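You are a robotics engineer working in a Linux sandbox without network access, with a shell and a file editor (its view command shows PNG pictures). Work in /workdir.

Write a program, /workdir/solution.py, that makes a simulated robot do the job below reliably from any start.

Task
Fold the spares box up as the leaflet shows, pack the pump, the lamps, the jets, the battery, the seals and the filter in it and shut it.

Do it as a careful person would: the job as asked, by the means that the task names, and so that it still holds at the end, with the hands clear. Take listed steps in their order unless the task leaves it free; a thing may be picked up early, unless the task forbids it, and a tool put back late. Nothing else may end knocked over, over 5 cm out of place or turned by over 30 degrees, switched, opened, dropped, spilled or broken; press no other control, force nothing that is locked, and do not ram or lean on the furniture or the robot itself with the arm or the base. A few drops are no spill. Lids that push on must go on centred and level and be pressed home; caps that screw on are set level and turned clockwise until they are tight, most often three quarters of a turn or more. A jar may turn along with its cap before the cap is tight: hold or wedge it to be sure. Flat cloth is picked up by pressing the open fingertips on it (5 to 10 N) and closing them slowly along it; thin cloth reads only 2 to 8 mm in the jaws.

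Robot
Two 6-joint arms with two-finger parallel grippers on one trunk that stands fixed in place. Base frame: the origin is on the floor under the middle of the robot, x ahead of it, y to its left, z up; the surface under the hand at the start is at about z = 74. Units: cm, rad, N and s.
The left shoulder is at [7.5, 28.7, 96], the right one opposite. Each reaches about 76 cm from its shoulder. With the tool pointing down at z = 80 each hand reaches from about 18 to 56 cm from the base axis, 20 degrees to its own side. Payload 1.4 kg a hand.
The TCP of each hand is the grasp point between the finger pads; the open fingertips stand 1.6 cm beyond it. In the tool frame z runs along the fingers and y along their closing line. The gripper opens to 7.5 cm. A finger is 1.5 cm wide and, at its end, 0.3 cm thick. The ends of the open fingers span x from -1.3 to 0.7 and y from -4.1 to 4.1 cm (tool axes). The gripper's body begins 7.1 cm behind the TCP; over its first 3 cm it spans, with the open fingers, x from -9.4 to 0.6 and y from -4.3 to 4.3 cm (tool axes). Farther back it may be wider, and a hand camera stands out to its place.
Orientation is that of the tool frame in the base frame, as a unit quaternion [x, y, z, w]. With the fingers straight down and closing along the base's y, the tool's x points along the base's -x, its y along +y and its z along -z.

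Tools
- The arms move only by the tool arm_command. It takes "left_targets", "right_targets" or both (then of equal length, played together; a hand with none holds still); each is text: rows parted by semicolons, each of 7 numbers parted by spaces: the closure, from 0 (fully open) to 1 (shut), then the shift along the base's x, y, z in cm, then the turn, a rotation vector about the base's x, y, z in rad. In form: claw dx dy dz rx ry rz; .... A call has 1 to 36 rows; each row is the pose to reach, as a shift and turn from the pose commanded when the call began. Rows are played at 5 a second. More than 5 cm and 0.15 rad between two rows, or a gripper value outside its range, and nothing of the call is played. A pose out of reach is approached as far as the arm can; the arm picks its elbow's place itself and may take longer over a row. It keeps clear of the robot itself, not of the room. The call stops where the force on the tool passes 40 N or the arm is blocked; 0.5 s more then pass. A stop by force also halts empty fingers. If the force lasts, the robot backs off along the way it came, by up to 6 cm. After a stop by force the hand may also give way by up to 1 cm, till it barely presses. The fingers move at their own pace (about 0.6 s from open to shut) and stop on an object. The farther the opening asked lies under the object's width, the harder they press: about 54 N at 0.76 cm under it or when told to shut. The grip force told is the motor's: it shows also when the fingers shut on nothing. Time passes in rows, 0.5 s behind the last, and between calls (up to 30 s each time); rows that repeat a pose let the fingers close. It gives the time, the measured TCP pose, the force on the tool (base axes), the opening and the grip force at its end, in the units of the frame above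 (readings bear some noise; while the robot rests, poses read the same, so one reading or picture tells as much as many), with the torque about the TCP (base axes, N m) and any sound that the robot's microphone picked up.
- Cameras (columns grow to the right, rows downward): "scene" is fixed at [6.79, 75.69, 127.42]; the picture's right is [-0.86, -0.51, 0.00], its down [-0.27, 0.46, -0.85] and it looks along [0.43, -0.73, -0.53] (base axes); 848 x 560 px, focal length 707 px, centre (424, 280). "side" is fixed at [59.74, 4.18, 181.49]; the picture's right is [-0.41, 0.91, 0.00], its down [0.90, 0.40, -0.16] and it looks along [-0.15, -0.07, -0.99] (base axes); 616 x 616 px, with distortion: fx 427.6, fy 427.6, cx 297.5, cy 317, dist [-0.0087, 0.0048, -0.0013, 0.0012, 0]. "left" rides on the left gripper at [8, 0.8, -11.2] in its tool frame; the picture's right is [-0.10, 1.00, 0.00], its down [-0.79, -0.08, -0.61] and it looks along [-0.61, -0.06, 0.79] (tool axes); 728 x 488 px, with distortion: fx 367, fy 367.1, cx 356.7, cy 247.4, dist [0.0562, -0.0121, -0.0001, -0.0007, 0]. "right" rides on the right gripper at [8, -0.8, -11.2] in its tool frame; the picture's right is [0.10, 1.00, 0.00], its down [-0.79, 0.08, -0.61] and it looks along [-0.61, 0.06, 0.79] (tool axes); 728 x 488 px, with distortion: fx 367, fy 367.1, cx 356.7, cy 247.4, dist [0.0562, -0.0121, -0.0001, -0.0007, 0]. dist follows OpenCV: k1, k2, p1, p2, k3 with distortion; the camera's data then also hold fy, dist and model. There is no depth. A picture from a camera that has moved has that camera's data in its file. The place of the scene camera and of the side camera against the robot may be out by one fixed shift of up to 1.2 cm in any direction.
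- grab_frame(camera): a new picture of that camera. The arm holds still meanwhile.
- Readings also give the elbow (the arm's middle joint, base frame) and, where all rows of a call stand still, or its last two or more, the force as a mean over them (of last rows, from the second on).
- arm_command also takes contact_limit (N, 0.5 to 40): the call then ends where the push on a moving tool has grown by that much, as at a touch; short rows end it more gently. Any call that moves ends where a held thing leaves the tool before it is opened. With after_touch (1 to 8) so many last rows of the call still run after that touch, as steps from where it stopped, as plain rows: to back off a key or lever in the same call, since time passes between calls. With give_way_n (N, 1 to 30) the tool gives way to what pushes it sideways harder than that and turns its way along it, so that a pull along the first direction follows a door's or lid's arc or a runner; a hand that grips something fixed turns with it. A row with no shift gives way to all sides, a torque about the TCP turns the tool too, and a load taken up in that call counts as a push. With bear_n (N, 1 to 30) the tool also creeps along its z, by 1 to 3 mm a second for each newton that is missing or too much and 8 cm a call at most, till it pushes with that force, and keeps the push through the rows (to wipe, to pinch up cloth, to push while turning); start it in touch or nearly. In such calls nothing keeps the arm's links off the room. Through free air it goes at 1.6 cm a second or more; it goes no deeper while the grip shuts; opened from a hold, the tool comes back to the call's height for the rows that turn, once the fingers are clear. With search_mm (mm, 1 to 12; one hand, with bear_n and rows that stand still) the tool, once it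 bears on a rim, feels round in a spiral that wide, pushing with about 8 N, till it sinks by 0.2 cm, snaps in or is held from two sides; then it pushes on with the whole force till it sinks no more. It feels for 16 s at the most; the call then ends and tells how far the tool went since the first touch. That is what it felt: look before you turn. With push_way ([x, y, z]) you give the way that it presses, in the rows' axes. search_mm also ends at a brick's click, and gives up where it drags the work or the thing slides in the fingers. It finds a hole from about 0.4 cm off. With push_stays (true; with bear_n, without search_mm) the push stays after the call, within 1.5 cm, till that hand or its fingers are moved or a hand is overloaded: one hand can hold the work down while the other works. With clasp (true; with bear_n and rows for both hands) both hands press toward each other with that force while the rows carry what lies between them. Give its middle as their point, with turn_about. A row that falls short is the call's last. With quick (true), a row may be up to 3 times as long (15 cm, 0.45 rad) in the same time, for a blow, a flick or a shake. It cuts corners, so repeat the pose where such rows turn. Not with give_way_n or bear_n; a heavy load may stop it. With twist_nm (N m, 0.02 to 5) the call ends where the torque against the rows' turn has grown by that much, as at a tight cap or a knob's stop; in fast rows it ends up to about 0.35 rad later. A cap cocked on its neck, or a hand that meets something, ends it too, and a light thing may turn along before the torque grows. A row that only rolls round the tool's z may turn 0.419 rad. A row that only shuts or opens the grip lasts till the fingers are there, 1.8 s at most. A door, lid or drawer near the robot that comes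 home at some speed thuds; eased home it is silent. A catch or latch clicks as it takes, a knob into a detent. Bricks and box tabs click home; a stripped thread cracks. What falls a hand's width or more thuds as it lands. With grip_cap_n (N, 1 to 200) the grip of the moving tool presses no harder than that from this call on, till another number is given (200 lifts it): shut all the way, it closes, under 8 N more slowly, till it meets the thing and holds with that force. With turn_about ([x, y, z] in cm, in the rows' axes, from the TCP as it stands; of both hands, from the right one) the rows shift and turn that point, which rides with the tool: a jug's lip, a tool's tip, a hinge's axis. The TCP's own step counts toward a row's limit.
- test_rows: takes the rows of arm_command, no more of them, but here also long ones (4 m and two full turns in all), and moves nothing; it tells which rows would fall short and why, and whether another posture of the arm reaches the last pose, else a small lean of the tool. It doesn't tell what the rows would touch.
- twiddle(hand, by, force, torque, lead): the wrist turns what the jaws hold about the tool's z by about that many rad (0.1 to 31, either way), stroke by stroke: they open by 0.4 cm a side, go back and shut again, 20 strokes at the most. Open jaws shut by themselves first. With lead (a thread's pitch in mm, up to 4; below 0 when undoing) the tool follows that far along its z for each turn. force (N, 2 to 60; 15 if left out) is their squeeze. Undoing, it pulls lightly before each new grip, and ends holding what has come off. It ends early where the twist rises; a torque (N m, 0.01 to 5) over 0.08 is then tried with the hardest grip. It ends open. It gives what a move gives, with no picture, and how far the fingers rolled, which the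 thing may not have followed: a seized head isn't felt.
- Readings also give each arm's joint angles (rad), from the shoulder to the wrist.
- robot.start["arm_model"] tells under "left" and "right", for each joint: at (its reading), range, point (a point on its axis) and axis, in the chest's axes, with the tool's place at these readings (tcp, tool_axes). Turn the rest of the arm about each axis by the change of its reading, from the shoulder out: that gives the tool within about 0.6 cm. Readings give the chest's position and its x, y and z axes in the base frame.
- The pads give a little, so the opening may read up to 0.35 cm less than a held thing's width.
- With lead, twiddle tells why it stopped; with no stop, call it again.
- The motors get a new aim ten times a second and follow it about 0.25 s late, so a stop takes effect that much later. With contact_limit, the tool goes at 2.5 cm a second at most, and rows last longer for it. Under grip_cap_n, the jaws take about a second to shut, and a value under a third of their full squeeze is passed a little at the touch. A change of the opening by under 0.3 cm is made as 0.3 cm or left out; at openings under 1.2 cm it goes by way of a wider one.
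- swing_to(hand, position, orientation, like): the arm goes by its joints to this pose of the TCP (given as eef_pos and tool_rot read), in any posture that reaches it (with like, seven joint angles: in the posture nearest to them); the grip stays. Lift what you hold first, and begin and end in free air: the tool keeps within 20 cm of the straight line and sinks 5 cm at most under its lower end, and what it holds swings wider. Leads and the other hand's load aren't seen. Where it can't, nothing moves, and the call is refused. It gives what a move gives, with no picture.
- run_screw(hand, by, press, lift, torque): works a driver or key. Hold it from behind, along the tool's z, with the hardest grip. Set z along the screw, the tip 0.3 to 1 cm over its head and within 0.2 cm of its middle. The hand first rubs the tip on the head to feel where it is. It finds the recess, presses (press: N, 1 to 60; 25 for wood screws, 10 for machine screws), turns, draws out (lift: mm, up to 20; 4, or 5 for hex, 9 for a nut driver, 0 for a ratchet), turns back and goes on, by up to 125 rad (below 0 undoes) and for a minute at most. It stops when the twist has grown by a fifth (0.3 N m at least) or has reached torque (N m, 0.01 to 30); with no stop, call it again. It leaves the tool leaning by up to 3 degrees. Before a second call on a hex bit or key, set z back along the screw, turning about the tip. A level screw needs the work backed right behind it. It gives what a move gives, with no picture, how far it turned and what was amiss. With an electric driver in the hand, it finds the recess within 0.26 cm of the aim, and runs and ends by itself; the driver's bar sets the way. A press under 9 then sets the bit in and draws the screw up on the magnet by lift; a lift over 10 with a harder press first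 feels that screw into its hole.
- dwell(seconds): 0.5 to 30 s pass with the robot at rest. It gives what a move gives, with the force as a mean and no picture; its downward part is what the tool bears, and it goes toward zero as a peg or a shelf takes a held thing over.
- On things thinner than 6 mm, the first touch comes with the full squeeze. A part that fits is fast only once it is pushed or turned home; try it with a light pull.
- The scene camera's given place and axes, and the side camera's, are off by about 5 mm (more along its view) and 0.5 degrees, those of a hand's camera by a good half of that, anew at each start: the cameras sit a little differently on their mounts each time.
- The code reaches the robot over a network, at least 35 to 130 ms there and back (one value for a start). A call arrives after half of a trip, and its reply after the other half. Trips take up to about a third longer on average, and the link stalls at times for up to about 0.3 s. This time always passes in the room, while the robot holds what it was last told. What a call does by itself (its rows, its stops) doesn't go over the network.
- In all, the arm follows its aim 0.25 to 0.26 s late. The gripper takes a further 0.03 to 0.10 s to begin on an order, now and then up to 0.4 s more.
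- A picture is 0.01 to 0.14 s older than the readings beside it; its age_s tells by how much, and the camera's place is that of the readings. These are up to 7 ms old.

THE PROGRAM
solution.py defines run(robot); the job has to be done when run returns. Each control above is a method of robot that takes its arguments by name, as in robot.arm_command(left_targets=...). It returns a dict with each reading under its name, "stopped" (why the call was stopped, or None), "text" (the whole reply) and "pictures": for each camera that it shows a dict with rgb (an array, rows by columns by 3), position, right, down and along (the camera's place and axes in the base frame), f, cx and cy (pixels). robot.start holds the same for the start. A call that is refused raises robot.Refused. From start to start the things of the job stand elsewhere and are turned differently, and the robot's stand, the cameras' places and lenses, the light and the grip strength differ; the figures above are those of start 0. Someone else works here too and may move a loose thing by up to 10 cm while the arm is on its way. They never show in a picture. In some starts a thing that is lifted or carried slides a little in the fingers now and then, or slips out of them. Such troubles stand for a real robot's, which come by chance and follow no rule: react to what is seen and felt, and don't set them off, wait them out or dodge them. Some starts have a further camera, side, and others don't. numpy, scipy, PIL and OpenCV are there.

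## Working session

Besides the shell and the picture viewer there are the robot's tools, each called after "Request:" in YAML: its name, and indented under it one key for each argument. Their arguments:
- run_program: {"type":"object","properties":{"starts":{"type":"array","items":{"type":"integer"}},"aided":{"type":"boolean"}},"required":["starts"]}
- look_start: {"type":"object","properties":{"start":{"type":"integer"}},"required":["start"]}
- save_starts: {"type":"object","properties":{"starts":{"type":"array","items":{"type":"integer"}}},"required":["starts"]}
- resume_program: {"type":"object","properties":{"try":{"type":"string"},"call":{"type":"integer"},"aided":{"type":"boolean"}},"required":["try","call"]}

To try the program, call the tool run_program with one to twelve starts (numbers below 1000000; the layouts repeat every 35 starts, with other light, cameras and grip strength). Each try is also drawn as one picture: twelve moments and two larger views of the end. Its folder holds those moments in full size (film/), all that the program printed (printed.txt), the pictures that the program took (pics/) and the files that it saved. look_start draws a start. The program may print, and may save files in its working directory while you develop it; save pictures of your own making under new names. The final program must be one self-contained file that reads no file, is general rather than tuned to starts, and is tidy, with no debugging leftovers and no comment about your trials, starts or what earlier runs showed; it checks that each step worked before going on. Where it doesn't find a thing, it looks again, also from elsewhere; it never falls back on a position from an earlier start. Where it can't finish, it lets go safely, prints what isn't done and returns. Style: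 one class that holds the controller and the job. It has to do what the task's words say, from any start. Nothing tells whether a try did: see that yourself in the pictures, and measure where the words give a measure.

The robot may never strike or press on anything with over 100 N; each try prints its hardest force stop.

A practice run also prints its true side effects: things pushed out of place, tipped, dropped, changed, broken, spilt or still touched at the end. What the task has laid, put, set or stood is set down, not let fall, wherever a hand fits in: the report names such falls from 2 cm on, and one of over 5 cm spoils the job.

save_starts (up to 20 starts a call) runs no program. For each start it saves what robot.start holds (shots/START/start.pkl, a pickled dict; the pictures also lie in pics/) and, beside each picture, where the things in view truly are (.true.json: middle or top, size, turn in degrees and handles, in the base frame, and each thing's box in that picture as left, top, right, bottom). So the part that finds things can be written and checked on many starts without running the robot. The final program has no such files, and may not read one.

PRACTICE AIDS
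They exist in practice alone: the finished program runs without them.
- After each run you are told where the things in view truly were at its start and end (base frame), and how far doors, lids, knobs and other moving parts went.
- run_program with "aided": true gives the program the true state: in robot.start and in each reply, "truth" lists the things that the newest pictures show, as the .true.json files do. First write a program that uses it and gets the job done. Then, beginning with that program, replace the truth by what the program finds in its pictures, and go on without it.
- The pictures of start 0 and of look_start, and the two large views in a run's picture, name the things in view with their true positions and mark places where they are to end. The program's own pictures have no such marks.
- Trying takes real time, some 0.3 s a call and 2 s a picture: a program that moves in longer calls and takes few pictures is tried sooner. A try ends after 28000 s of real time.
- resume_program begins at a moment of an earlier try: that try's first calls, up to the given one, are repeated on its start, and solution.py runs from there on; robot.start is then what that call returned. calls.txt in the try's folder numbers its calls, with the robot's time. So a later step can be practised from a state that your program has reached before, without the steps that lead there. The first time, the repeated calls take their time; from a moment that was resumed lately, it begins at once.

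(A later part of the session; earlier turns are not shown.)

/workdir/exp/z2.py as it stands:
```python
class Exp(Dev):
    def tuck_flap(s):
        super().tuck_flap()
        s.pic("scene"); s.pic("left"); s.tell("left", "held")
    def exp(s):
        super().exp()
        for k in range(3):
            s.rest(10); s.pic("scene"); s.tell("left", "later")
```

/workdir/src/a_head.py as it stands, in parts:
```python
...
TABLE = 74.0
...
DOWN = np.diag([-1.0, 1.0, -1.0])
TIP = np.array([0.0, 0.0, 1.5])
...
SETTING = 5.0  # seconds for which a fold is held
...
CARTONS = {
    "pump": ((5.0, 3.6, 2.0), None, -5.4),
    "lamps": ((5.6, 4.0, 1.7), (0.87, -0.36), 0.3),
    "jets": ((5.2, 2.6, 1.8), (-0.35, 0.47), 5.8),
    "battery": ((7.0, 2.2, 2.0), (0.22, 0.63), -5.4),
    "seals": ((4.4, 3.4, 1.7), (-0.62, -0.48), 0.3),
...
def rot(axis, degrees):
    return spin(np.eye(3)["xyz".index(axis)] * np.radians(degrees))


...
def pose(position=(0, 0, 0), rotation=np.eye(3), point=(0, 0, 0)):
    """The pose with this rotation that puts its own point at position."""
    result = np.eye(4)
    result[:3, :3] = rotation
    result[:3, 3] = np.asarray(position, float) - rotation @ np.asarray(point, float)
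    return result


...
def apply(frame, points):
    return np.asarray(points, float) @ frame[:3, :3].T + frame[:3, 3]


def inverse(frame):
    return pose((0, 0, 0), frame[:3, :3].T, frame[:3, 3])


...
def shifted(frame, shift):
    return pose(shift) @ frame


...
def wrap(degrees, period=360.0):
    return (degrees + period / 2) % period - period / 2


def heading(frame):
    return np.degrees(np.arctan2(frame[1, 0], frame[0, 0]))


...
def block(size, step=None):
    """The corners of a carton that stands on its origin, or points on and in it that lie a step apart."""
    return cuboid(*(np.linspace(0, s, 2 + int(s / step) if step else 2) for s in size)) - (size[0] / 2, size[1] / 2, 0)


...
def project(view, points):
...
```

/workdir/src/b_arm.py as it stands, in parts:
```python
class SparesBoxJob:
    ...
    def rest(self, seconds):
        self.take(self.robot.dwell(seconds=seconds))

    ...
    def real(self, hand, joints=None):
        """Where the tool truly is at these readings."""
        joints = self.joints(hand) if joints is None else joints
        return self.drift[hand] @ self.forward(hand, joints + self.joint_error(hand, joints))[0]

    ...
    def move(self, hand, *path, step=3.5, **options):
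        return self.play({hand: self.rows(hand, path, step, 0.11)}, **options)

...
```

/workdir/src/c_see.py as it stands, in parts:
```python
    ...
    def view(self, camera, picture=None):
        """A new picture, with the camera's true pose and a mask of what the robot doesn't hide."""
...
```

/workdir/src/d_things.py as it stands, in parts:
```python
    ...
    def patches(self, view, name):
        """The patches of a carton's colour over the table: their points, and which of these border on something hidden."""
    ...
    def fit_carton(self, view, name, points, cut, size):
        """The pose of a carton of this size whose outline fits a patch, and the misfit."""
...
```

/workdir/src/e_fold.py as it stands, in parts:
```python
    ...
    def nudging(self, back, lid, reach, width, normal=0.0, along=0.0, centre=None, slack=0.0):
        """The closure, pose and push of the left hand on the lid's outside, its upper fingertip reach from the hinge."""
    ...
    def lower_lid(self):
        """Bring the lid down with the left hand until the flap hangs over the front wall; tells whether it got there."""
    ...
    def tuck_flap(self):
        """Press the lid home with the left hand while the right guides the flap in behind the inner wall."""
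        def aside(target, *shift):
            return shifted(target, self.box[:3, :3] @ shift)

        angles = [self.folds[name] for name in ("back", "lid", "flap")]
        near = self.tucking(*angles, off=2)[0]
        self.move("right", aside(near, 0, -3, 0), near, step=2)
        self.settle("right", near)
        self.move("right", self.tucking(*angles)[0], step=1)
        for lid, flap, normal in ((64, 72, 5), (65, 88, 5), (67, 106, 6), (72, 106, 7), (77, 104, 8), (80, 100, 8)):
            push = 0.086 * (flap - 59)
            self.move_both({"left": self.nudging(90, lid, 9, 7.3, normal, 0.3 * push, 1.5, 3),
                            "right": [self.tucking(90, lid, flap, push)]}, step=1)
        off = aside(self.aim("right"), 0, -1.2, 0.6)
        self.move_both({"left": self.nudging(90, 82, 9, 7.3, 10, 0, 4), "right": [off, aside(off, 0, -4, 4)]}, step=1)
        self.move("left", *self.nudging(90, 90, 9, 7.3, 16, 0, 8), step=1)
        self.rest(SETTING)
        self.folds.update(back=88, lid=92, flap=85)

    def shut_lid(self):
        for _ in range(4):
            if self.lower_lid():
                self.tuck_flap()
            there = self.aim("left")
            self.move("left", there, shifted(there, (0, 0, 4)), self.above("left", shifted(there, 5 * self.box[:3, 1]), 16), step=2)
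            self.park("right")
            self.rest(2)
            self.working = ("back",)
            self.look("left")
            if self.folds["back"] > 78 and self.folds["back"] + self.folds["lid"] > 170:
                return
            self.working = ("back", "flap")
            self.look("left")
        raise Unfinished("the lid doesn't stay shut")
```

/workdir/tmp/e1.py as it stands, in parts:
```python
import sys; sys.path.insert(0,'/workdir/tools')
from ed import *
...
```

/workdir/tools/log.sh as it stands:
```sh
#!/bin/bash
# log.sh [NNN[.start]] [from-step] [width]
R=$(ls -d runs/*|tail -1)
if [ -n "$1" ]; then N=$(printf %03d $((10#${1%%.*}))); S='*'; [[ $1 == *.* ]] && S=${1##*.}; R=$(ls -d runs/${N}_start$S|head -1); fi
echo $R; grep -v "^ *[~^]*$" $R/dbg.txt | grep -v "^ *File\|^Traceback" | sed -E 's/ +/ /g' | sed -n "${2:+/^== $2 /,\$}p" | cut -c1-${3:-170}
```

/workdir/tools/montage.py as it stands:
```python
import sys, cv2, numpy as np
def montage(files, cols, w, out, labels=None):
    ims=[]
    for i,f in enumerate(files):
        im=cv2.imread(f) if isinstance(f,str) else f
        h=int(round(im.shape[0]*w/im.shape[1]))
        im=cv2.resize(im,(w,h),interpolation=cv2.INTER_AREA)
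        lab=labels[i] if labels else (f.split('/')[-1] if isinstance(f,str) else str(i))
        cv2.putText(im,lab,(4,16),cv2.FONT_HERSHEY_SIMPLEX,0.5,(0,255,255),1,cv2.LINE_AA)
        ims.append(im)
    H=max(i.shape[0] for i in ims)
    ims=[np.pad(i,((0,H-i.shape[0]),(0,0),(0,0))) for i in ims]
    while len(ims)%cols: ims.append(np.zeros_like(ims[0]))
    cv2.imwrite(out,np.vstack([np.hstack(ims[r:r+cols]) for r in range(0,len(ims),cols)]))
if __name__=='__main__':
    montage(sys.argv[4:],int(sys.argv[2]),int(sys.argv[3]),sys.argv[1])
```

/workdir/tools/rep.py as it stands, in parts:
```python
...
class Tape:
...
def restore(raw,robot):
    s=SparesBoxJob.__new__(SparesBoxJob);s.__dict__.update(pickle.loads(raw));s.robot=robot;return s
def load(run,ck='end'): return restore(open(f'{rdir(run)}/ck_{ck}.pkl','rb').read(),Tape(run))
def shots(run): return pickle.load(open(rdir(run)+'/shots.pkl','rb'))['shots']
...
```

```bash
cd /workdir && python3 - <<'E'
import sys; sys.path.insert(0,'/workdir/tools'); from ed import *
sub(E,'''        self.move("left", *self.nudging(90, 90, 9, 7.3, 16, 0, 8), step=1)
        self.rest(SETTING)
        self.folds.update(back=88, lid=92, flap=85)
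''','''        self.move("left", *self.nudging(90, 90, 9, 7.3, 8, 0, 8), step=1)
        self.folds.update(back=88, lid=92, flap=85)

    def press_lid(self):
        """Press the lid home near its front edge; tells whether it went down to the walls."""
        spot = self.box @ pose((0, -5, 5.1), rot("x", 42) @ DOWN, TIP + (0, -0.3, 0.1))
        self.move("right", shifted(spot, (0, 0, 4)), spot, (spot, (0, 0, -8)), step=1.2)
        self.rest(SETTING)
        home = apply(self.real("right"), TIP)[2] < TABLE + 6.2
        self.move("right", spot, shifted(spot, self.box[:3, :3] @ (0, -5, 6)), step=2)
        return home
''')
sub(E,'''            if self.lower_lid():
                self.tuck_flap()
''','''            home = False
            if self.lower_lid():
                self.tuck_flap()
                home = self.press_lid()
''')
sub(E,'''            if self.folds["back"] > 78 and self.folds["back"] + self.folds["lid"] > 170:''','''            if home and self.folds["back"] > 78 and self.folds["back"] + self.folds["lid"] > 172:''')
E
python3 tools/build.py exp/z2.py 98.8:20 'verbose=("press_lid","shut_lid")' 'eye="scene"'; tools/log.sh 098.8 2 200 | sed -n 1,75p
```

```text
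resume runs/098_start8 call 778
2111 lines
runs/098_start8
== 2 the right side call 90 t 115
 90 t=115 pry right S+ far side
 90 t=115 slide
 92 look r (44.2,-9.5,44) sh 0.98,0.97/197 dr -0.0,0.2,0.3 err -0.8,-1.0,-0.5 S+=0 
 103 look r (39.9,1.1,-9) sh 0.98,0.88/288 dr 0.2,0.1,0.2 err -0.9,-0.6,-0.4 S+=2(0) 
 106 look r (39.9,1.1,-9) sh 0.96,0.87/283 dr -0.3,0.2,0.2 err -0.9,-0.6,-0.4 S+=3(0) 
 ! stopped 113 settle<land<pry stopped in row 1 (right hand): the arm was blocked (hand on something outside); the commanded pose is now the 
 ! stopped 114 land<pry<raise_flap stopped in row 5 (right hand): the force on the tool passed its limit at 40 N (the readings are from after the
 ! stopped 115 land<pry<raise_flap stopped in row 7 (right hand): the force on the tool passed its limit at 40 N (the readings are from after the
 120 look r (39.9,1.2,-10) sh 0.84,0.86/474 dr -0.6,-0.2,-0.2 err -0.4,-0.8,-0.0 S+=1(0) 
 127 t=174 pry right S+ far side
 138 look r (39.1,1.5,-11) sh 0.99,0.89/321 dr -0.2,0.3,0.2 err -0.9,-0.5,-1.1 S+=3(0) 
 140 t=191 pry right S+ far side
 150 look r (39.1,1.5,-11) sh 1.00,0.90/291 dr -0.4,0.2,0.1 err -0.8,-0.5,-1.0 S+=23(21) 
 152 t=212 pry right S+ far side
 163 look r (39.2,1.5,-11) sh 0.81,0.83/265 dr -0.5,0.2,-0.1 err -0.9,-0.5,-0.6 S+=39(36) 
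 165 t=234 pry right S+ far side
 178 look r (39.3,1.3,-10) sh 0.95,0.87/270 dr -0.4,0.2,0.1 err -0.9,-0.5,-1.0 S+=65(65) 
 180 t=258 bend right S+
 186 look r (40.3,1.7,-10) sh 0.82,0.83/302 dr -0.6,0.3,-0.0 err -0.8,-0.6,-0.3 S+=83(86) 
 188 t=278 bend right S+
 194 look r (41.1,1.6,-10) sh 0.94,0.88/311 dr -0.8,0.1,-0.0 err -0.8,-0.6,-1.0 S+=84(87) 
== 3 the right front ear call 197 t 300
 197 t=300 carry
 201 look r (40.5,0.9,-6) sh 0.70,0.79/282 dr -0.7,0.1,-0.1 err -0.8,-0.5,-0.7 F+=-7(-10) 
 207 look l (40.5,0.6,-6) sh 0.74,0.83/217 dr -0.5,0.2,0.1 err -0.8,-0.8,-1.2 F+=-3 
 215 look r (40.5,0.7,-6) sh 0.95,0.90/239 dr -0.2,-0.0,0.1 err -0.8,-0.7,-1.0 F+=0(-10) 
 222 look r (40.4,0.8,-6) sh 0.90,0.89/234 dr 0.0,0.1,0.1 err -1.0,-0.6,-1.1 F+=86(90) 
== 4 the left side call 224 t 348
 224 t=348 pry right S- near side
 226 look r (40.4,1.1,-6) sh 0.94,0.86/278 dr 0.4,-0.1,-0.2 err -1.0,-0.3,-0.8 S-=2(1) 
 ! stopped 237 pry<raise_flap<attempt stopped in row 17 (right hand): the force on the tool passed its limit at 43 N (the readings are from after th
 238 look r (40.4,1.1,-6) sh 0.93,0.85/243 dr 0.4,-0.0,-0.3 err -1.0,-0.3,-1.0 S-=10(11) 
 241 t=376 pry right S- near side
 ! stopped 248 pry<raise_flap<attempt stopped in row 17 (right hand): the force on the tool passed its limit at 58 N (the readings are from after th
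 249 look r (40.9,0.4,-9) sh 1.00,0.86/244 dr 0.4,-0.1,-0.1 err -1.0,-0.4,-0.8 S-=15(18) 
 252 t=393 pry right S- near side
 ! stopped 261 pry<raise_flap<attempt stopped in row 17 (right hand): the force on the tool passed its limit at 40 N (the readings are from after th
 262 look r (40.9,0.5,-9) sh 0.94,0.84/239 dr 0.3,0.1,-0.2 err -1.0,-0.4,-1.2 S+=82(86) S-=26(31) 
 265 t=413 pry right S- near side
 276 look r (42.5,0.5,-9) sh 0.84,0.81/281 dr 0.4,-0.1,-0.1 err -0.9,-0.5,-1.1 S-=59(61) 
 278 t=434 bend right S-
 278 t=434 carry
 279 look r (42.6,0.5,-9) sh 0.40,0.69/258 dr -1.0,-0.4,-0.3 err -0.8,-0.5,-1.1 S-=59(61) 
 286 look r (40.2,-0.3,-5) sh 0.85,0.84/272 dr -0.1,0.2,0.1 err -1.0,-0.4,-1.2 S-=60(61) 
 289 look r (40.2,-0.1,-5) sh 0.94,0.87/302 dr 0.1,-0.1,-0.3 err -1.0,-0.2,-1.0 S-=59(61) 
 298 look r (40.3,-0.1,-5) sh 0.95,0.89/315 dr 0.2,0.0,-0.3 err -0.8,-0.4,-0.7 S-=83(84) F-=-8(-1) B-=-7(-1) 
 300 t=471 bend right S-
 306 look r (40.5,-0.3,-5) sh 0.96,0.90/307 dr 0.3,-0.0,-0.3 err -0.9,-0.4,-0.7 S-=85(85) F-=-9(-2) B-=-7(-2) 
== 5 the left front ear call 308 t 491
 310 look l (40.6,-0.7,-5) sh 0.79,0.88/241 dr -0.3,0.3,0.1 err -0.8,-0.8,-1.0 F-=1 
 316 look r (40.4,-0.6,-5) sh 0.88,0.90/246 dr 0.1,-0.1,-0.1 err -1.0,-0.7,-1.1 B+=-15(-10) F-=2(-2) 
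 324 look r (40.5,-0.5,-5) sh 0.88,0.90/272 dr 0.3,0.1,0.1 err -0.9,-0.6,-0.9 F-=90(89) 
== 6 the front wall with its top and the inner wall call 326 t 527
 326 t=527 tilt
 328 look r (40.5,-0.3,-5) sh 0.74,0.84/292 dr 0.3,-0.1,-0.1 err -0.9,-0.4,-0.6 front=29(0) top=91(-0) inner=90(-0) 
 336 look r (41.0,-0.4,-4) sh 0.84,0.86/270 dr 0.3,-0.1,-0.2 err -1.0,-0.5,-0.4 front=18(16) top=-0(0) inner=-0(-0) 
 338 t=551 roll_front
 340 look l (41.2,-0.6,-4) sh 0.87,0.89/259 dr -0.3,0.2,0.2 err -0.8,-0.7,-0.4 front=11(16) top=6 inner=6 
 346 look r (41.2,-0.9,-5) sh 0.81,0.91/288 dr 0.3,0.4,0.5 err -0.8,-1.0,-0.6 front=17(16) top=-1(0) inner=-0(-0) 
 ! 371 heard: click, click
 375 look r (41.4,-0.7,-5) sh 0.96,0.88/300 dr 0.1,0.1,0.3 err -0.8,-0.6,-0.6 front=86(90) top=62(86) inner=62(94) 
== 7 the right back ear call 377 t 611
 377 t=611 carry
 379 look r (41.3,-0.9,-5) sh 0.92,0.92/302 dr 0.2,-0.1,-0.0 err -0.9,-0.8,-0.9 top=90(86) B+=-8 
 386 look r (37.9,0.1,-5) sh 0.99,0.94/302 dr 0.3,-0.1,-0.0 err -1.0,-0.7,-0.3 top=90(85) inner=90(94) B+=-10 
 389 look r (38.0,-0.0,-5) sh 1.00,0.95/346 dr -0.1,0.1,0.2 err -0.9,-0.8,-0.4 top=90(85) inner=90(94) B+=-9 
 395 look l (38.0,-0.1,-5) sh 0.75,0.86/234 dr -0.4,0.1,-0.3 err -0.9,-0.9,-0.4 top=90(85) inner=90(94) B+=-6(-10) 
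 402 look l (38.0,0.0,-5) sh 0.66,0.80/282 dr -0.3,0.1,-0.5 err -0.8,-0.8,-1.3 top=90(85) inner=90(94) B+=99(89) 
== 8 the left back ear call 405 t 655
 406 look l (37.9,0.3,-5) sh 0.58,0.79/199 dr -0.0,0.1,0.0 err -0.9,-0.5,-1.0 top=90(85) inner=90(94) B-=-2(-2) 
 413 look l (37.7,0.3,-4) sh 0.60,0.73/280 dr -0.6,-0.1,0.0 err -0.8,-0.5,-0.6 top=90(85) inner=90(94) B-=91(90) 
== 9 the right wing call 415 t 678
 415 t=678 pry left W+ far wing
```

Request:
resume_program:
  try: "runs/098_start8"
  call: 778
  aided: true

```text
start 8: the program ran to its end; ended at 1603 s after 257 calls; force stops 0; side effects: none; picture: runs/100_start8/film.png
truly, at the start (base frame, cm): spares box middle [45.0, -8.5, 74.1], turned 45.0 degrees; pump middle [35.8, 27.3, 75.0], turned -117.0 degrees; spares box inside top [44.9, -8.4, 74.3], turned 45.0 degrees; lamps middle [57.7, 23.5, 74.8], turned 148.0 degrees; jets middle [55.0, 43.0, 74.9], turned 149.0 degrees; battery middle [36.5, -42.8, 75.0], turned 2.0 degrees; seals middle [36.7, -34.8, 74.8], turned -116.0 degrees; filter middle [51.2, -32.6, 75.0], turned 167.0 degrees; spares box left side middle [35.9, -17.6, 74.1], turned to 0.0 degrees (shut 90.0, open 0.0); spares box left front ear middle [43.6, -25.2, 74.1], turned to -0.0 degrees (shut 90.0, open 0.0); spares box left back ear middle [28.3, -10.0, 74.1], turned to 0.0 degrees (shut 90.0, open 0.0); spares box front wall middle [52.7, -16.2, 74.1], turned to -0.0 degrees (shut 90.0, open 0.0); spares box wall top middle [54.8, -18.3, 74.1], turned to -0.0 degrees (shut 90.0, open 0.0); spares box inner wall middle [56.9, -20.4, 74.1], turned to -0.0 degrees (shut 90.0, open 0.0); spares box back wall middle [37.3, -0.9, 74.1], turned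 to -0.0 degrees (shut 90.0, open 0.0); spares box left lid wing middle [21.5, -1.7, 74.1], turned to 0.0 degrees (shut 90.0, open 0.0)
truly, at the end (base frame, cm): spares box middle [40.2, 2.8, 74.1], turned 1.0 degrees; spares box inside top [40.2, 3.0, 74.3], turned 1.0 degrees; spares box wall top middle [40.3, -5.1, 79.5], turned to 85.7 degrees (shut 90.0, open 0.0); spares box inner wall middle [40.3, -4.7, 76.9], turned to 93.5 degrees (shut 90.0, open 0.0); spares box front wall middle [40.3, -5.4, 76.8], turned to 89.5 degrees (shut 90.0, open 0.0); spares box lid flap middle [40.3, -4.2, 76.6], turned to 85.1 degrees (shut 90.0, open 0.0); spares box lid middle [40.1, 3.5, 79.1], turned to 94.7 degrees (shut 90.0, open 0.0); spares box left front ear middle [33.1, -5.2, 76.8], turned to 89.6 degrees (shut 90.0, open 0.0); spares box right lid wing middle [49.9, 3.5, 77.1], turned to 88.1 degrees (shut 90.0, open 0.0); spares box right side middle [50.3, 3.0, 76.8], turned to 90.4 degrees (shut 90.0, open 0.0); spares box left lid wing middle [30.4, 3.0, 77.1], turned to 88.3 degrees (shut 90.0, open 0.0); spares box left side middle [30.0, 2.6, 76.8], turned to 89.7 degrees (shut 90.0, open 0.0); spares box back wall middle [40.0, 11.1, 76.8], turned to 87.8 degrees (shut 90.0, open 0.0); leaflet middle [78.9, 6.6, 87.3], turned -94.0 degrees
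truly, parts that move: spares box left side turns from 90 (shut) to 0 (open) degrees: 0 at the start, 0 to 89.7 on the way, 89.7 at the end; spares box left front ear turns from 90 (shut) to 0 (open) degrees: -0 at the start, -0 to 89.6 on the way, 89.6 at the end; spares box left back ear turns from 90 (shut) to 0 (open) degrees: 0 at the start, 0 to 90.1 on the way, 89.4 at the end; spares box front wall turns from 90 (shut) to 0 (open) degrees: -0 at the start, -0 to 90.5 on the way, 89.5 at the end; spares box wall top turns from 90 (shut) to 0 (open) degrees: -0 at the start, -0 to 86.2 on the way, 85.7 at the end; spares box inner wall turns from 90 (shut) to 0 (open) degrees: -0 at the start, -0 to 95.3 on the way, 93.5 at the end; spares box back wall turns from 90 (shut) to 0 (open) degrees: -0 at the start, -0 to 90.5 on the way, 87.8 at the end; spares box left lid wing turns from 90 (shut) to 0 (open) degrees: 0 at the start, 0 to 88.3 on the way, 88.3 at the end
Once more, since the lid doesn't stay shut.
ring
    raise Unfinished("the box doesn't get to where it can be worked on")
<run_path>.Unfinished: the box doesn't get to where it can be worked on
```

```bash
cd /workdir && tools/log.sh 100.8 20 230 | sed 's/F[+-]=9[0-9] //g; s/F[+-]=89 //g; s/S[+-]=8[0-9] //g; s/front=[0-9]* //; s/top=[0-9()]* //; s/inner=[0-9()]* //' | head -70
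```

```text
runs/100_start8
== 20 shutting the lid call 778 t 0
 778 t=0 lower_lid
 778 t=0 push_back_up
 779 look r (39.2,-0.3,-3) sh 0.88,0.80/235 dr -0.1,-0.2,0.3 err -0.9,-1.0,-1.4 
 787 look l (39.2,-0.4,-3) sh 0.62,0.67/197 dr -0.1,-0.0,-0.2 err -0.9,-1.1,-1.3 
 796 look r (39.2,-0.1,-4) sh 0.63,0.80/176 dr 0.1,0.4,-0.1 err -0.9,-0.8,-2.0 lid=71(73) 
 799 look r (39.2,0.1,-4) sh 0.70,0.83/181 dr -0.1,0.1,0.5 err -0.9,-0.6,-1.8 lid=56(60) B-=85(90) 
 816 held l 0.1,2.9,6.1 lag -0.1,0.1,-0.4 F -2,1,10 w 7.25 | B+=90 flap=91 back=87 B-=89 lid=88
 818 press_lid:1683 r 0.2,-4.5,6.9 lag -0.2,-0.4,-1.5 F -2,-1,12 w 0.08 | B+=90 flap=91 back=87 B-=89 lid=88
 821 press_lid:1686 r -0.3,-9.7,11.2 lag 0.3,-0.1,0.1 F 0,-1,-1 w 0.14 | B+=90 flap=91 back=87 B-=89 lid=88
 823 shut_lid:1696 l -0.0,7.8,21.1 lag 0.0,0.2,0.6 F -0,0,-0 w 7.25 | flap=91 lid=88 W-=88 W+=88
 825 look l (39.1,0.6,-4) sh 0.72,0.83/285 dr -0.0,-0.3,-0.6 err -1.0,-0.1,-1.6 back=93(87) lid=82(88) flap=85(91) B+=85(90) B-=85(89) 
 827 look l (39.1,0.4,-4) sh 0.70,0.84/310 dr -0.1,-0.2,-0.4 err -1.0,-0.3,-2.0 back=92(87) lid=83(88) flap=116(91) B+=84(90) B-=84(89) 
 829 t=1322 lower_lid
 829 t=1322 push_back_up
 831 look r (39.1,0.2,-4) sh 0.86,0.91/265 dr 0.3,0.2,-0.0 err -1.0,-0.5,-2.1 back=90 lid=85(88) flap=120(91) 
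 837 look l (39.1,0.3,-4) sh 0.42,0.69/234 dr -0.0,0.1,-0.4 err -1.0,-0.4,-2.1 back=91 lid=84(88) flap=124(91) 
 846 look r (39.2,-0.0,-4) sh 0.76,0.85/209 dr -0.1,0.0,0.5 err -0.9,-0.7,-2.2 lid=86(88) flap=124(90) B+=82(90) B-=82(89) 
 849 look r (39.2,-0.0,-4) sh 0.77,0.84/207 dr -0.1,-0.0,0.6 err -0.9,-0.7,-2.1 lid=86(88) flap=124(90) B+=80(90) B-=81(89) 
 852 look r (39.2,-0.1,-4) sh 0.76,0.84/201 dr -0.1,0.0,0.5 err -0.9,-0.8,-2.0 lid=87(88) flap=123(90) B+=78(90) B-=80(89) 
 869 held l 0.0,2.8,6.1 lag -0.0,0.2,-0.4 F 0,-0,9 w 7.26 | flap=91 back=87 B-=89 lid=88 W-=88
 871 press_lid:1683 r 0.3,-4.7,6.9 lag -0.3,-0.2,-1.5 F -1,-4,14 w 0.02 | flap=91 back=87 B-=89 lid=88 W-=88
 874 press_lid:1686 r -0.3,-9.6,11.0 lag 0.3,-0.2,0.3 F 2,-1,-1 w 0.1 | flap=91 back=87 B-=89 lid=88 W-=88
 876 shut_lid:1696 l 0.0,7.9,21.3 lag -0.0,0.1,0.4 F -1,0,-0 w 7.26 | flap=91 lid=88 W-=88 W+=88
 878 look l (39.2,1.3,-3) sh 0.70,0.81/279 dr 0.1,-0.2,-0.6 err -0.9,-0.6,-1.2 back=88(87) lid=87(88) flap=85(91) B+=78(90) B-=79(89) 
 880 look l (39.2,1.3,-3) sh 0.71,0.83/304 dr -0.0,-0.1,-0.5 err -0.9,-0.6,-1.4 back=87(87) lid=87(88) flap=125(91) B+=78(90) B-=79(89) 
 882 t=1394 lower_lid
 882 t=1394 push_back_up
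 884 look r (39.2,1.3,-3) sh 0.87,0.91/267 dr 0.2,0.1,-0.2 err -0.9,-0.6,-1.4 back=90 lid=85(88) flap=125(91) 
 892 look l (39.2,1.4,-4) sh 0.50,0.72/232 dr 0.0,0.1,-0.4 err -0.9,-0.5,-1.7 back=90 lid=85(88) flap=124(91) 
 901 look r (39.2,1.2,-4) sh 0.78,0.87/209 dr -0.1,-0.0,0.5 err -0.9,-0.7,-1.7 lid=86(88) flap=124(91) B+=79(90) B-=81(89) 
 904 look r (39.2,1.2,-4) sh 0.78,0.86/210 dr -0.1,-0.0,0.5 err -0.9,-0.7,-1.7 lid=86(88) flap=124(91) B+=78(90) B-=80(89) 
 907 look r (39.2,1.1,-4) sh 0.80,0.86/205 dr -0.1,-0.1,0.6 err -0.9,-0.8,-1.7 lid=87(88) flap=123(91) B+=77(90) B-=79(89) 
 924 held l -0.1,2.7,6.2 lag 0.1,0.2,-0.5 F -2,1,9 w 7.31 | flap=91 back=87 B-=89 lid=88 W-=88
 926 press_lid:1683 r 0.2,-4.5,7.0 lag -0.2,-0.4,-1.6 F -1,-3,14 w 0.17 | flap=91 back=87 B-=89 lid=88 W-=88
 929 press_lid:1686 r -0.3,-9.9,11.1 lag 0.3,0.0,0.2 F 0,0,-0 w 0.24 | flap=91 back=87 B-=89 lid=88 W-=88
 931 shut_lid:1696 l -2.8,9.1,21.3 lag -0.1,0.4,0.4 F 2,-1,1 w 7.31 | flap=91 lid=88 W-=88 W+=88
 933 look l (39.3,2.5,-2) sh 0.58,0.72/285 dr -0.3,-0.3,-0.1 err -0.8,-0.6,-1.4 back=87(87) lid=88(88) flap=85(91) B+=77(90) B-=78(89) 
 935 look l (39.2,2.8,-3) sh 0.55,0.75/307 dr -0.4,-0.3,-0.1 err -0.9,-0.3,-1.9 back=91(87) lid=83(88) flap=115(91) B+=79(90) B-=79(89) 
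 937 t=1466 lower_lid
 937 t=1466 push_back_up
 939 look r (39.3,2.6,-3) sh 0.86,0.91/268 dr 0.2,0.0,-0.2 err -0.8,-0.5,-1.9 back=90 lid=85(88) flap=124(91) 
 946 look l (39.4,2.2,-3) sh 0.42,0.67/271 dr 0.1,-0.0,-0.4 err -0.7,-0.9,-1.7 back=87(87) lid=88(88) flap=124(91) 
 959 look r (39.3,2.4,-3) sh 0.78,0.86/210 dr -0.1,-0.1,0.5 err -0.8,-0.7,-2.0 lid=86(88) flap=124(91) 
 962 look r (39.3,2.4,-3) sh 0.79,0.85/209 dr -0.1,-0.0,0.5 err -0.8,-0.7,-2.0 lid=86(88) flap=124(91) 
 965 look r (39.3,2.4,-3) sh 0.79,0.84/202 dr -0.1,-0.1,0.5 err -0.8,-0.7,-2.0 lid=87(88) flap=123(91) 
 982 held l 0.1,2.8,6.0 lag -0.1,0.2,-0.3 F -1,1,9 w 7.3 | S+=90 flap=91 back=87 lid=88 W-=88 W+=88
 984 press_lid:1683 r 0.2,-4.5,7.0 lag -0.2,-0.3,-1.6 F 1,-1,13 w 0.23 | S+=90 flap=91 back=87 lid=88 W-=88 W+=88
 987 press_lid:1686 r -0.2,-9.8,11.1 lag 0.2,-0.1,0.3 F 0,0,0 w 0.3 | S+=90 flap=91 back=87 lid=88 W-=88 W+=88
 989 shut_lid:1696 l -2.8,9.3,21.3 lag -0.1,0.1,0.5 F -0,-0,-2 w 7.3 | S+=90 flap=91 back=87 lid=88 W-=88 W+=88
 992 look l (39.4,3.6,-2) sh 0.57,0.73/288 dr -0.3,-0.2,-0.2 err -0.8,-0.7,-1.5 back=87(87) lid=88(88) flap=85(91) 
 994 look l (39.3,3.6,-2) sh 0.62,0.77/330 dr -0.4,-0.2,-0.1 err -0.9,-0.7,-1.9 back=86(87) lid=88(88) flap=115(91) 
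 ! withdraw: the lid doesn't stay shut
 998 look r (39.3,3.8,-2) sh 0.73,0.82/291 dr 0.1,-0.1,-0.4 err -0.9,-0.5,-1.7 back=90(87) lid=85(88) flap=111(91) B-=79(89) 
 1000 t=1552 lower_lid
 1000 t=1552 push_back_up
 1000 t=1552 carry
 1001 look r (39.4,3.8,-2) sh 0.70,0.86/266 dr -0.0,0.1,-0.3 err -0.8,-0.5,-1.9 back=92(87) lid=83(88) flap=115(91) 
 1006 look r (39.4,4.0,-2) sh 0.76,0.87/268 dr 0.4,0.2,-0.3 err -0.9,-0.5,-1.9 back=92(87) lid=83(88) flap=115(91) 
 1009 t=1564 carry
 1012 look r (39.4,4.1,-1) sh 0.74,0.86/267 dr 0.4,0.2,-0.5 err -0.9,-0.6,-1.4 back=91(87) lid=84(88) flap=119(91) 
 1014 t=1571 carry
 1017 look r (39.4,4.2,-1) sh 0.75,0.87/272 dr 0.4,0.3,-0.3 err -0.9,-0.5,-1.5 back=92(87) lid=83(88) flap=118(91) 
 1019 t=1577 carry
 1022 look r (39.5,4.3,-1) sh 0.77,0.88/272 dr 0.4,0.3,-0.4 err -0.8,-0.6,-1.2 back=92(87) lid=84(88) flap=119(91) 
 1024 t=1584 carry
 1027 look r (39.4,4.6,-1) sh 0.74,0.87/269 dr 0.4,0.2,-0.5 err -0.9,-0.5,-1.9 back=92(87) lid=84(88) flap=118(91) 
 1029 t=1590 carry
 1032 look r (39.2,2.1,-0) sh 0.65,0.82/298 dr -0.0,-0.2,0.1 err -1.0,-0.7,-1.4 back=87(88) lid=91(95) flap=70(85) 
```

```bash
cd /workdir && cat > tmp/c3.py <<'E'
import sys; sys.path.insert(0,'/workdir/tools')
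from rep import *
for r in sys.argv[1:]:
    try: s=load(r,'20')
    except Exception as e:
        try: s=load(r,'19')
        except Exception: continue
    out=[]
    for n,c in s.cartons.items():
        p=apply(inverse(s.box)@c['pose'],block(c['size']))
        out.append(f"{n[:2]} X{p[:,0].mean():.1f} Y{p[:,1].min():.1f}..{p[:,1].max():.1f} {wrap(heading(inverse(s.box)@c['pose'])-90,180):.0f}")
    print(r,' | '.join(sorted(out)))
E
python3 tmp/c3.py 96.0 96.3 96.4 96.20 96.22 98.8 98.11 98.13 98.26 98.34; tools/log.sh 098.8 16 200 | sed -n 1,22p
```

```text
96.0 ba X-5.3 Y-6.5..0.6 4 | fi X6.0 Y-5.8..-1.2 -1 | je X6.4 Y2.0..7.5 -8 | la X0.5 Y1.8..7.4 1 | pu X-5.3 Y1.9..7.0 2 | se X0.4 Y-5.5..-1.0 2
96.3 ba X-6.1 Y-8.0..-0.7 -14 | fi X6.2 Y-6.1..-1.5 0 | je X6.2 Y1.3..6.8 -7 | la X0.5 Y0.9..6.5 0 | pu X-5.1 Y0.7..5.8 2 | se X0.6 Y-6.2..-1.7 2
96.4 ba X-6.2 Y-6.2..1.1 -11 | fi X5.9 Y-6.1..-1.4 1 | je X6.4 Y1.7..7.2 -7 | la X0.5 Y1.3..6.9 0 | pu X-5.2 Y2.0..7.1 1 | se X0.4 Y-6.1..-1.7 1
96.20 ba X-5.9 Y-5.8..1.2 0 | fi X5.9 Y-6.1..-1.5 0 | je X6.0 Y2.1..7.5 -6 | la X0.4 Y1.1..6.7 0 | pu X-5.7 Y-0.2..5.1 -12 | se X0.4 Y-6.4..-1.9 2
96.22 ba X-5.8 Y-6.4..0.7 5 | fi X7.5 Y-5.4..-0.7 2 | je X7.7 Y2.0..7.3 4 | la X1.7 Y1.9..7.7 3 | pu X-4.3 Y2.4..7.6 3 | se X1.5 Y-5.9..-1.3 3
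98.8 ba X-5.6 Y-6.6..0.4 -0 | fi X6.2 Y-6.6..-2.0 -1 | je X5.5 Y1.0..6.4 4 | la X0.1 Y1.5..7.2 2 | pu X-5.7 Y2.0..7.0 1 | se X0.4 Y-6.0..-1.5 1
98.11 ba X-5.4 Y-6.6..0.5 1 | fi X6.0 Y-6.0..-1.3 -1 | je X5.9 Y1.7..7.0 -1 | la X0.4 Y1.2..6.8 0 | pu X-5.3 Y1.8..7.0 3 | se X0.5 Y-6.0..-1.6 0
98.13 ba X-5.1 Y0.0..7.1 1 | fi X6.5 Y2.5..7.2 1 | je X6.0 Y-6.1..-0.9 1 | la X0.4 Y-6.3..-0.7 -0 | pu X-5.1 Y-5.9..-0.9 1 | se X0.6 Y2.0..6.5 1
98.26 ba X-5.4 Y-6.5..0.5 1 | fi X6.0 Y-5.8..-1.2 1 | je X5.6 Y1.5..6.9 4 | la X0.2 Y1.4..7.2 3 | pu X-5.2 Y1.9..7.0 1 | se X0.5 Y-5.8..-1.3 0
98.34 ba X-5.3 Y-6.0..1.1 -1 | fi X5.6 Y-5.7..-1.0 -0 | je X5.9 Y2.1..7.5 4 | la X0.6 Y1.6..7.2 0 | pu X-4.9 Y2.3..7.3 -1 | se X0.2 Y-5.8..-1.3 1
runs/098_start8
== 16 packing the battery call 717 t 1186
 720 see battery(35.2,-44.8) m0.11 e(-1.3,-2.0,-1)
 plan battery right lean 0 span 2.2 open 5.2 goal [33.59 -2.72] in
 726 look r (39.0,-0.3,-4) sh 0.72,0.70/189 dr 0.3,0.0,-0.1 err -1.1,-1.0,-1.7 top=90(84) inner=90(95) 
 737 see battery(33.7,-2.4) m0.41 e(-0.7,0.2,-0)
== 17 packing the seals call 737 t 1212
 739 see seals(35.4,-36.0) m0.09 e(-1.3,-1.2,-1)
 plan seals right lean 0 span 3.4 open 6.4 goal [39.03 -4.32] in
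 744 look r (39.0,-0.2,-4) sh 0.79,0.76/233 dr 0.1,-0.4,0.1 err -1.1,-0.9,-1.6 top=90(84) inner=90(95) 
 753 see seals(39.6,-4.2) m0.19 e(-0.9,-0.8,-0)
== 18 packing the filter call 753 t 1232
 755 see filter(46.7,-39.9) m0.10 e(-0.9,-2.1,1)
 plan filter right lean 0 span 2.4 open 5.4 goal [44.58 -4.48] in
 761 look r (39.1,-0.2,-3) sh 0.85,0.80/241 dr 0.0,-0.4,0.1 err -1.0,-0.9,-1.5 top=90(84) inner=90(95) 
 772 see filter(45.1,-4.9) m0.27 e(-0.9,-0.8,0)
== 19 seeing that all is packed call 772 t 1256
 773 look r (39.1,-0.3,-3) sh 0.56,0.70/208 dr -0.0,-0.3,-0.1 err -1.0,-1.0,-1.4 top=90(84) inner=90(95) 
 775 see pump(33.7,4.5) m0.08 e(-0.8,-0.6,-2) lamps(39.5,4.0) m0.27 e(-0.8,-0.7,1) jets(44.8,3.1) m0.43 e(-1.0,-0.6,4) battery(33.4,-3.1) m0.12 e(-1.0,-0.5,-1) seals(39.4,-4.0) m0.20 e(-1.1,-0.6,-1) f
 776 look r (39.2,-0.3,-3) sh 0.63,0.72/202 dr -0.1,-0.4,0.3 err -0.9,-1.0,-1.3 top=90(84) inner=90(95) 
 778 see
== 20 shutting the lid call 778 t 1262
```

```bash
cd /workdir && tools/log.sh 098.13 15 250 | grep -v "^ *[0-9]* look" | head -40; cat tmp/c2.py
```

```text
runs/098_start13
== 15 packing the jets call 635 t 1065
 637 see jets(63.8,-31.6) m0.17 e(-0.7,0.4,0)
 plan jets right lean 32 span 2.6 open 5.6 goal [ 38.9 -32.4] 
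 652 see jets(38.9,-32.4) m0.04 e(-1.1,0.1,1)
 654 see jets(39.1,-32.3) m0.04 e(-0.9,0.2,0)
 plan jets right lean 0 span 2.6 open 5.6 goal [45.41 -4.28] in
 668 see jets(45.7,-4.2) m0.24 e(-0.8,0.6,2)
== 16 packing the battery call 668 t 1112
 671 see battery(68.7,26.5) m0.21 e(-0.1,0.8,-0)
 plan battery left lean 46 span 4.2 open 7.2 goal [46.9 32.1] 
 685 see battery(47.5,32.3) m0.28 e(-0.8,0.8,-0)
 687 see battery(47.4,32.1) m0.04 e(-0.9,0.6,0)
 plan battery left lean 0 span 2.2 open 5.2 goal [34.98 3.74] in
 703 see battery(35.3,3.9) m0.13 e(-0.9,0.7,1)
== 17 packing the seals call 703 t 1167
 705 see seals(47.2,41.8) m0.06 e(-1.3,1.2,-1)
 plan seals left lean 0 span 3.4 open 6.4 goal [40.82 4.3 ] in
 719 see seals(41.0,4.0) m0.17 e(-0.9,0.5,0)
== 18 packing the filter call 719 t 1191
 721 see filter(33.2,43.2) m0.12 e(-1.2,1.1,-3)
 plan filter left lean 0 span 2.4 open 5.4 goal [46.25 3.63] in
 738 see filter(47.0,4.0) m0.06 e(-0.8,0.7,1)
== 19 seeing that all is packed call 738 t 1219
 742 see pump(34.4,-2.9) m0.09 e(-0.9,0.7,1) lamps(40.1,-3.6) m0.06 e(-0.9,0.7,1) jets? battery(35.3,3.9) m0.10 e(-0.9,0.7,-0) seals(41.0,4.2) m0.30 e(-0.9,0.7,-1) filter(47.0,3.9) m0.28 e(-0.8,0.6,0)
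 745 see jets?
 745 t=1229 search jets
 750 see jets?
 752 see jets?
 754 see jets?
 756 see jets?
 758 see jets?
 760 see jets?
 763 see jets?
 765 see jets?
 767 see jets?
 769 see jets?
 771 see jets?
 ! withdraw: the jets isn't to be seen
 778 see pump(34.4,-2.9) m0.09 e(-0.9,0.7,1) lamps(40.1,-3.6) m0.05 e(-0.9,0.7,1) jets? battery(35.3,3.9) m0.10 e(-0.9,0.7,0) seals(41.0,4.2) m0.31 e(-0.9,0.7,1) filter(47.0,4.0) m0.29 e(-0.8,0.7,0)
import sys,time; sys.path.insert(0,'/workdir/tools')
from rep import *
ims=[]
for run in ('96.0','96.3','96.4','96.20','96.22'):
  for h in shots(run):
    if h['call'][0]!='note' or 'pump' not in h['call'][2] or len(h['call'][1])>1: continue
    s=restore(h['state'],Tape(run,h['grab']))
    if 'pump' not in s.cartons or not s.in_box(s.cartons['pump']['pose']): continue
    if h['call'][2]!=['pump']: s.robot.k-=1
    try: v=s.view(h['call'][1][0])
    except AssertionError: continue
    c=s.cartons['pump']['pose']; px=project(v,apply(c,[(0,0,2)]))[0]
    if not (0<px[0]<728 and 0<px[1]<488): continue
    P=s.patches(v,'pump'); f=s.spot(v,'pump')
    i,j=np.unravel_index(np.linalg.norm(v['grid']-apply(c,(0,0,1.5)),axis=2).argmin(),v['grid'].shape[:2])
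    w=(slice(i-8,i+8),slice(j-8,j+8))
    print(run,h['n'],len(P),f and round(f['misfit'],2),'lev',np.percentile(v['level'][w],[30,70]),'chroma',np.median(v['chroma'][w].reshape(-1,2),0))
    if not f and len(ims)<6: ims.append(v['rgb'][...,::-1].astype(np.uint8))
sys.path.insert(0,'/workdir/tools'); from montage import montage
montage(ims,3,500,'/workdir/tmp/m.png')
```

```bash
cd /workdir && cat > tmp/c4.py <<'E'
import sys; sys.path.insert(0,'/workdir/tools')
from rep import *
run,name=sys.argv[1:3]; ims=[]
for n in map(int,sys.argv[3:]):
    h=[h for h in shots(run) if h['n']==n and h['call'][0]=='note'][0]
    s=restore(h['state'],Tape(run,h['grab']))
    try: v=s.view(h['call'][1][0])
    except AssertionError:
        s.robot.k-=2; v=s.view(h['call'][1][0])
    c=s.cartons[name]['pose']; P=s.patches(v,name)
    print(n,'patches',[(len(p)*.16**2,round(cut.mean(),2)) for p,cut in P],[round(s.fit_carton(v,name,p,cut,CARTONS[name][0])[1],2) for p,cut in P])
    i,j=np.unravel_index(np.linalg.norm(v['grid']-apply(c,(0,0,1.5)),axis=2).argmin(),v['grid'].shape[:2])
    w=(slice(i-6,i+6),slice(j-6,j+6)); print(' lev',np.percentile(v['level'][w],[30,70]),'chroma',np.median(v['chroma'][w].reshape(-1,2),0))
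    im=v['rgb'][...,::-1].astype(np.uint8).copy(); raw=im.copy()
    for p,cut in P:
        for q in project(v,p)[::3]: cv2.circle(im,(int(q[0]),int(q[1])),0,(0,0,255),-1)
    im[v['clear']<0.5]//=2
    ims+= [raw,im]
from montage import montage
montage(ims,2,700,'/workdir/tmp/m.png')
E
python3 tmp/c4.py 98.13 jets 742 745
```

```text
742 patches [(3.7376, np.float64(0.0))] [np.float64(1.65)]
 lev [-0.06  0.11] chroma [-0.02  0.11]
745 patches [(4.5568, np.float64(0.0))] [np.float64(1.49)]
 lev [-0.13  0.04] chroma [-0.03  0.1 ]
```

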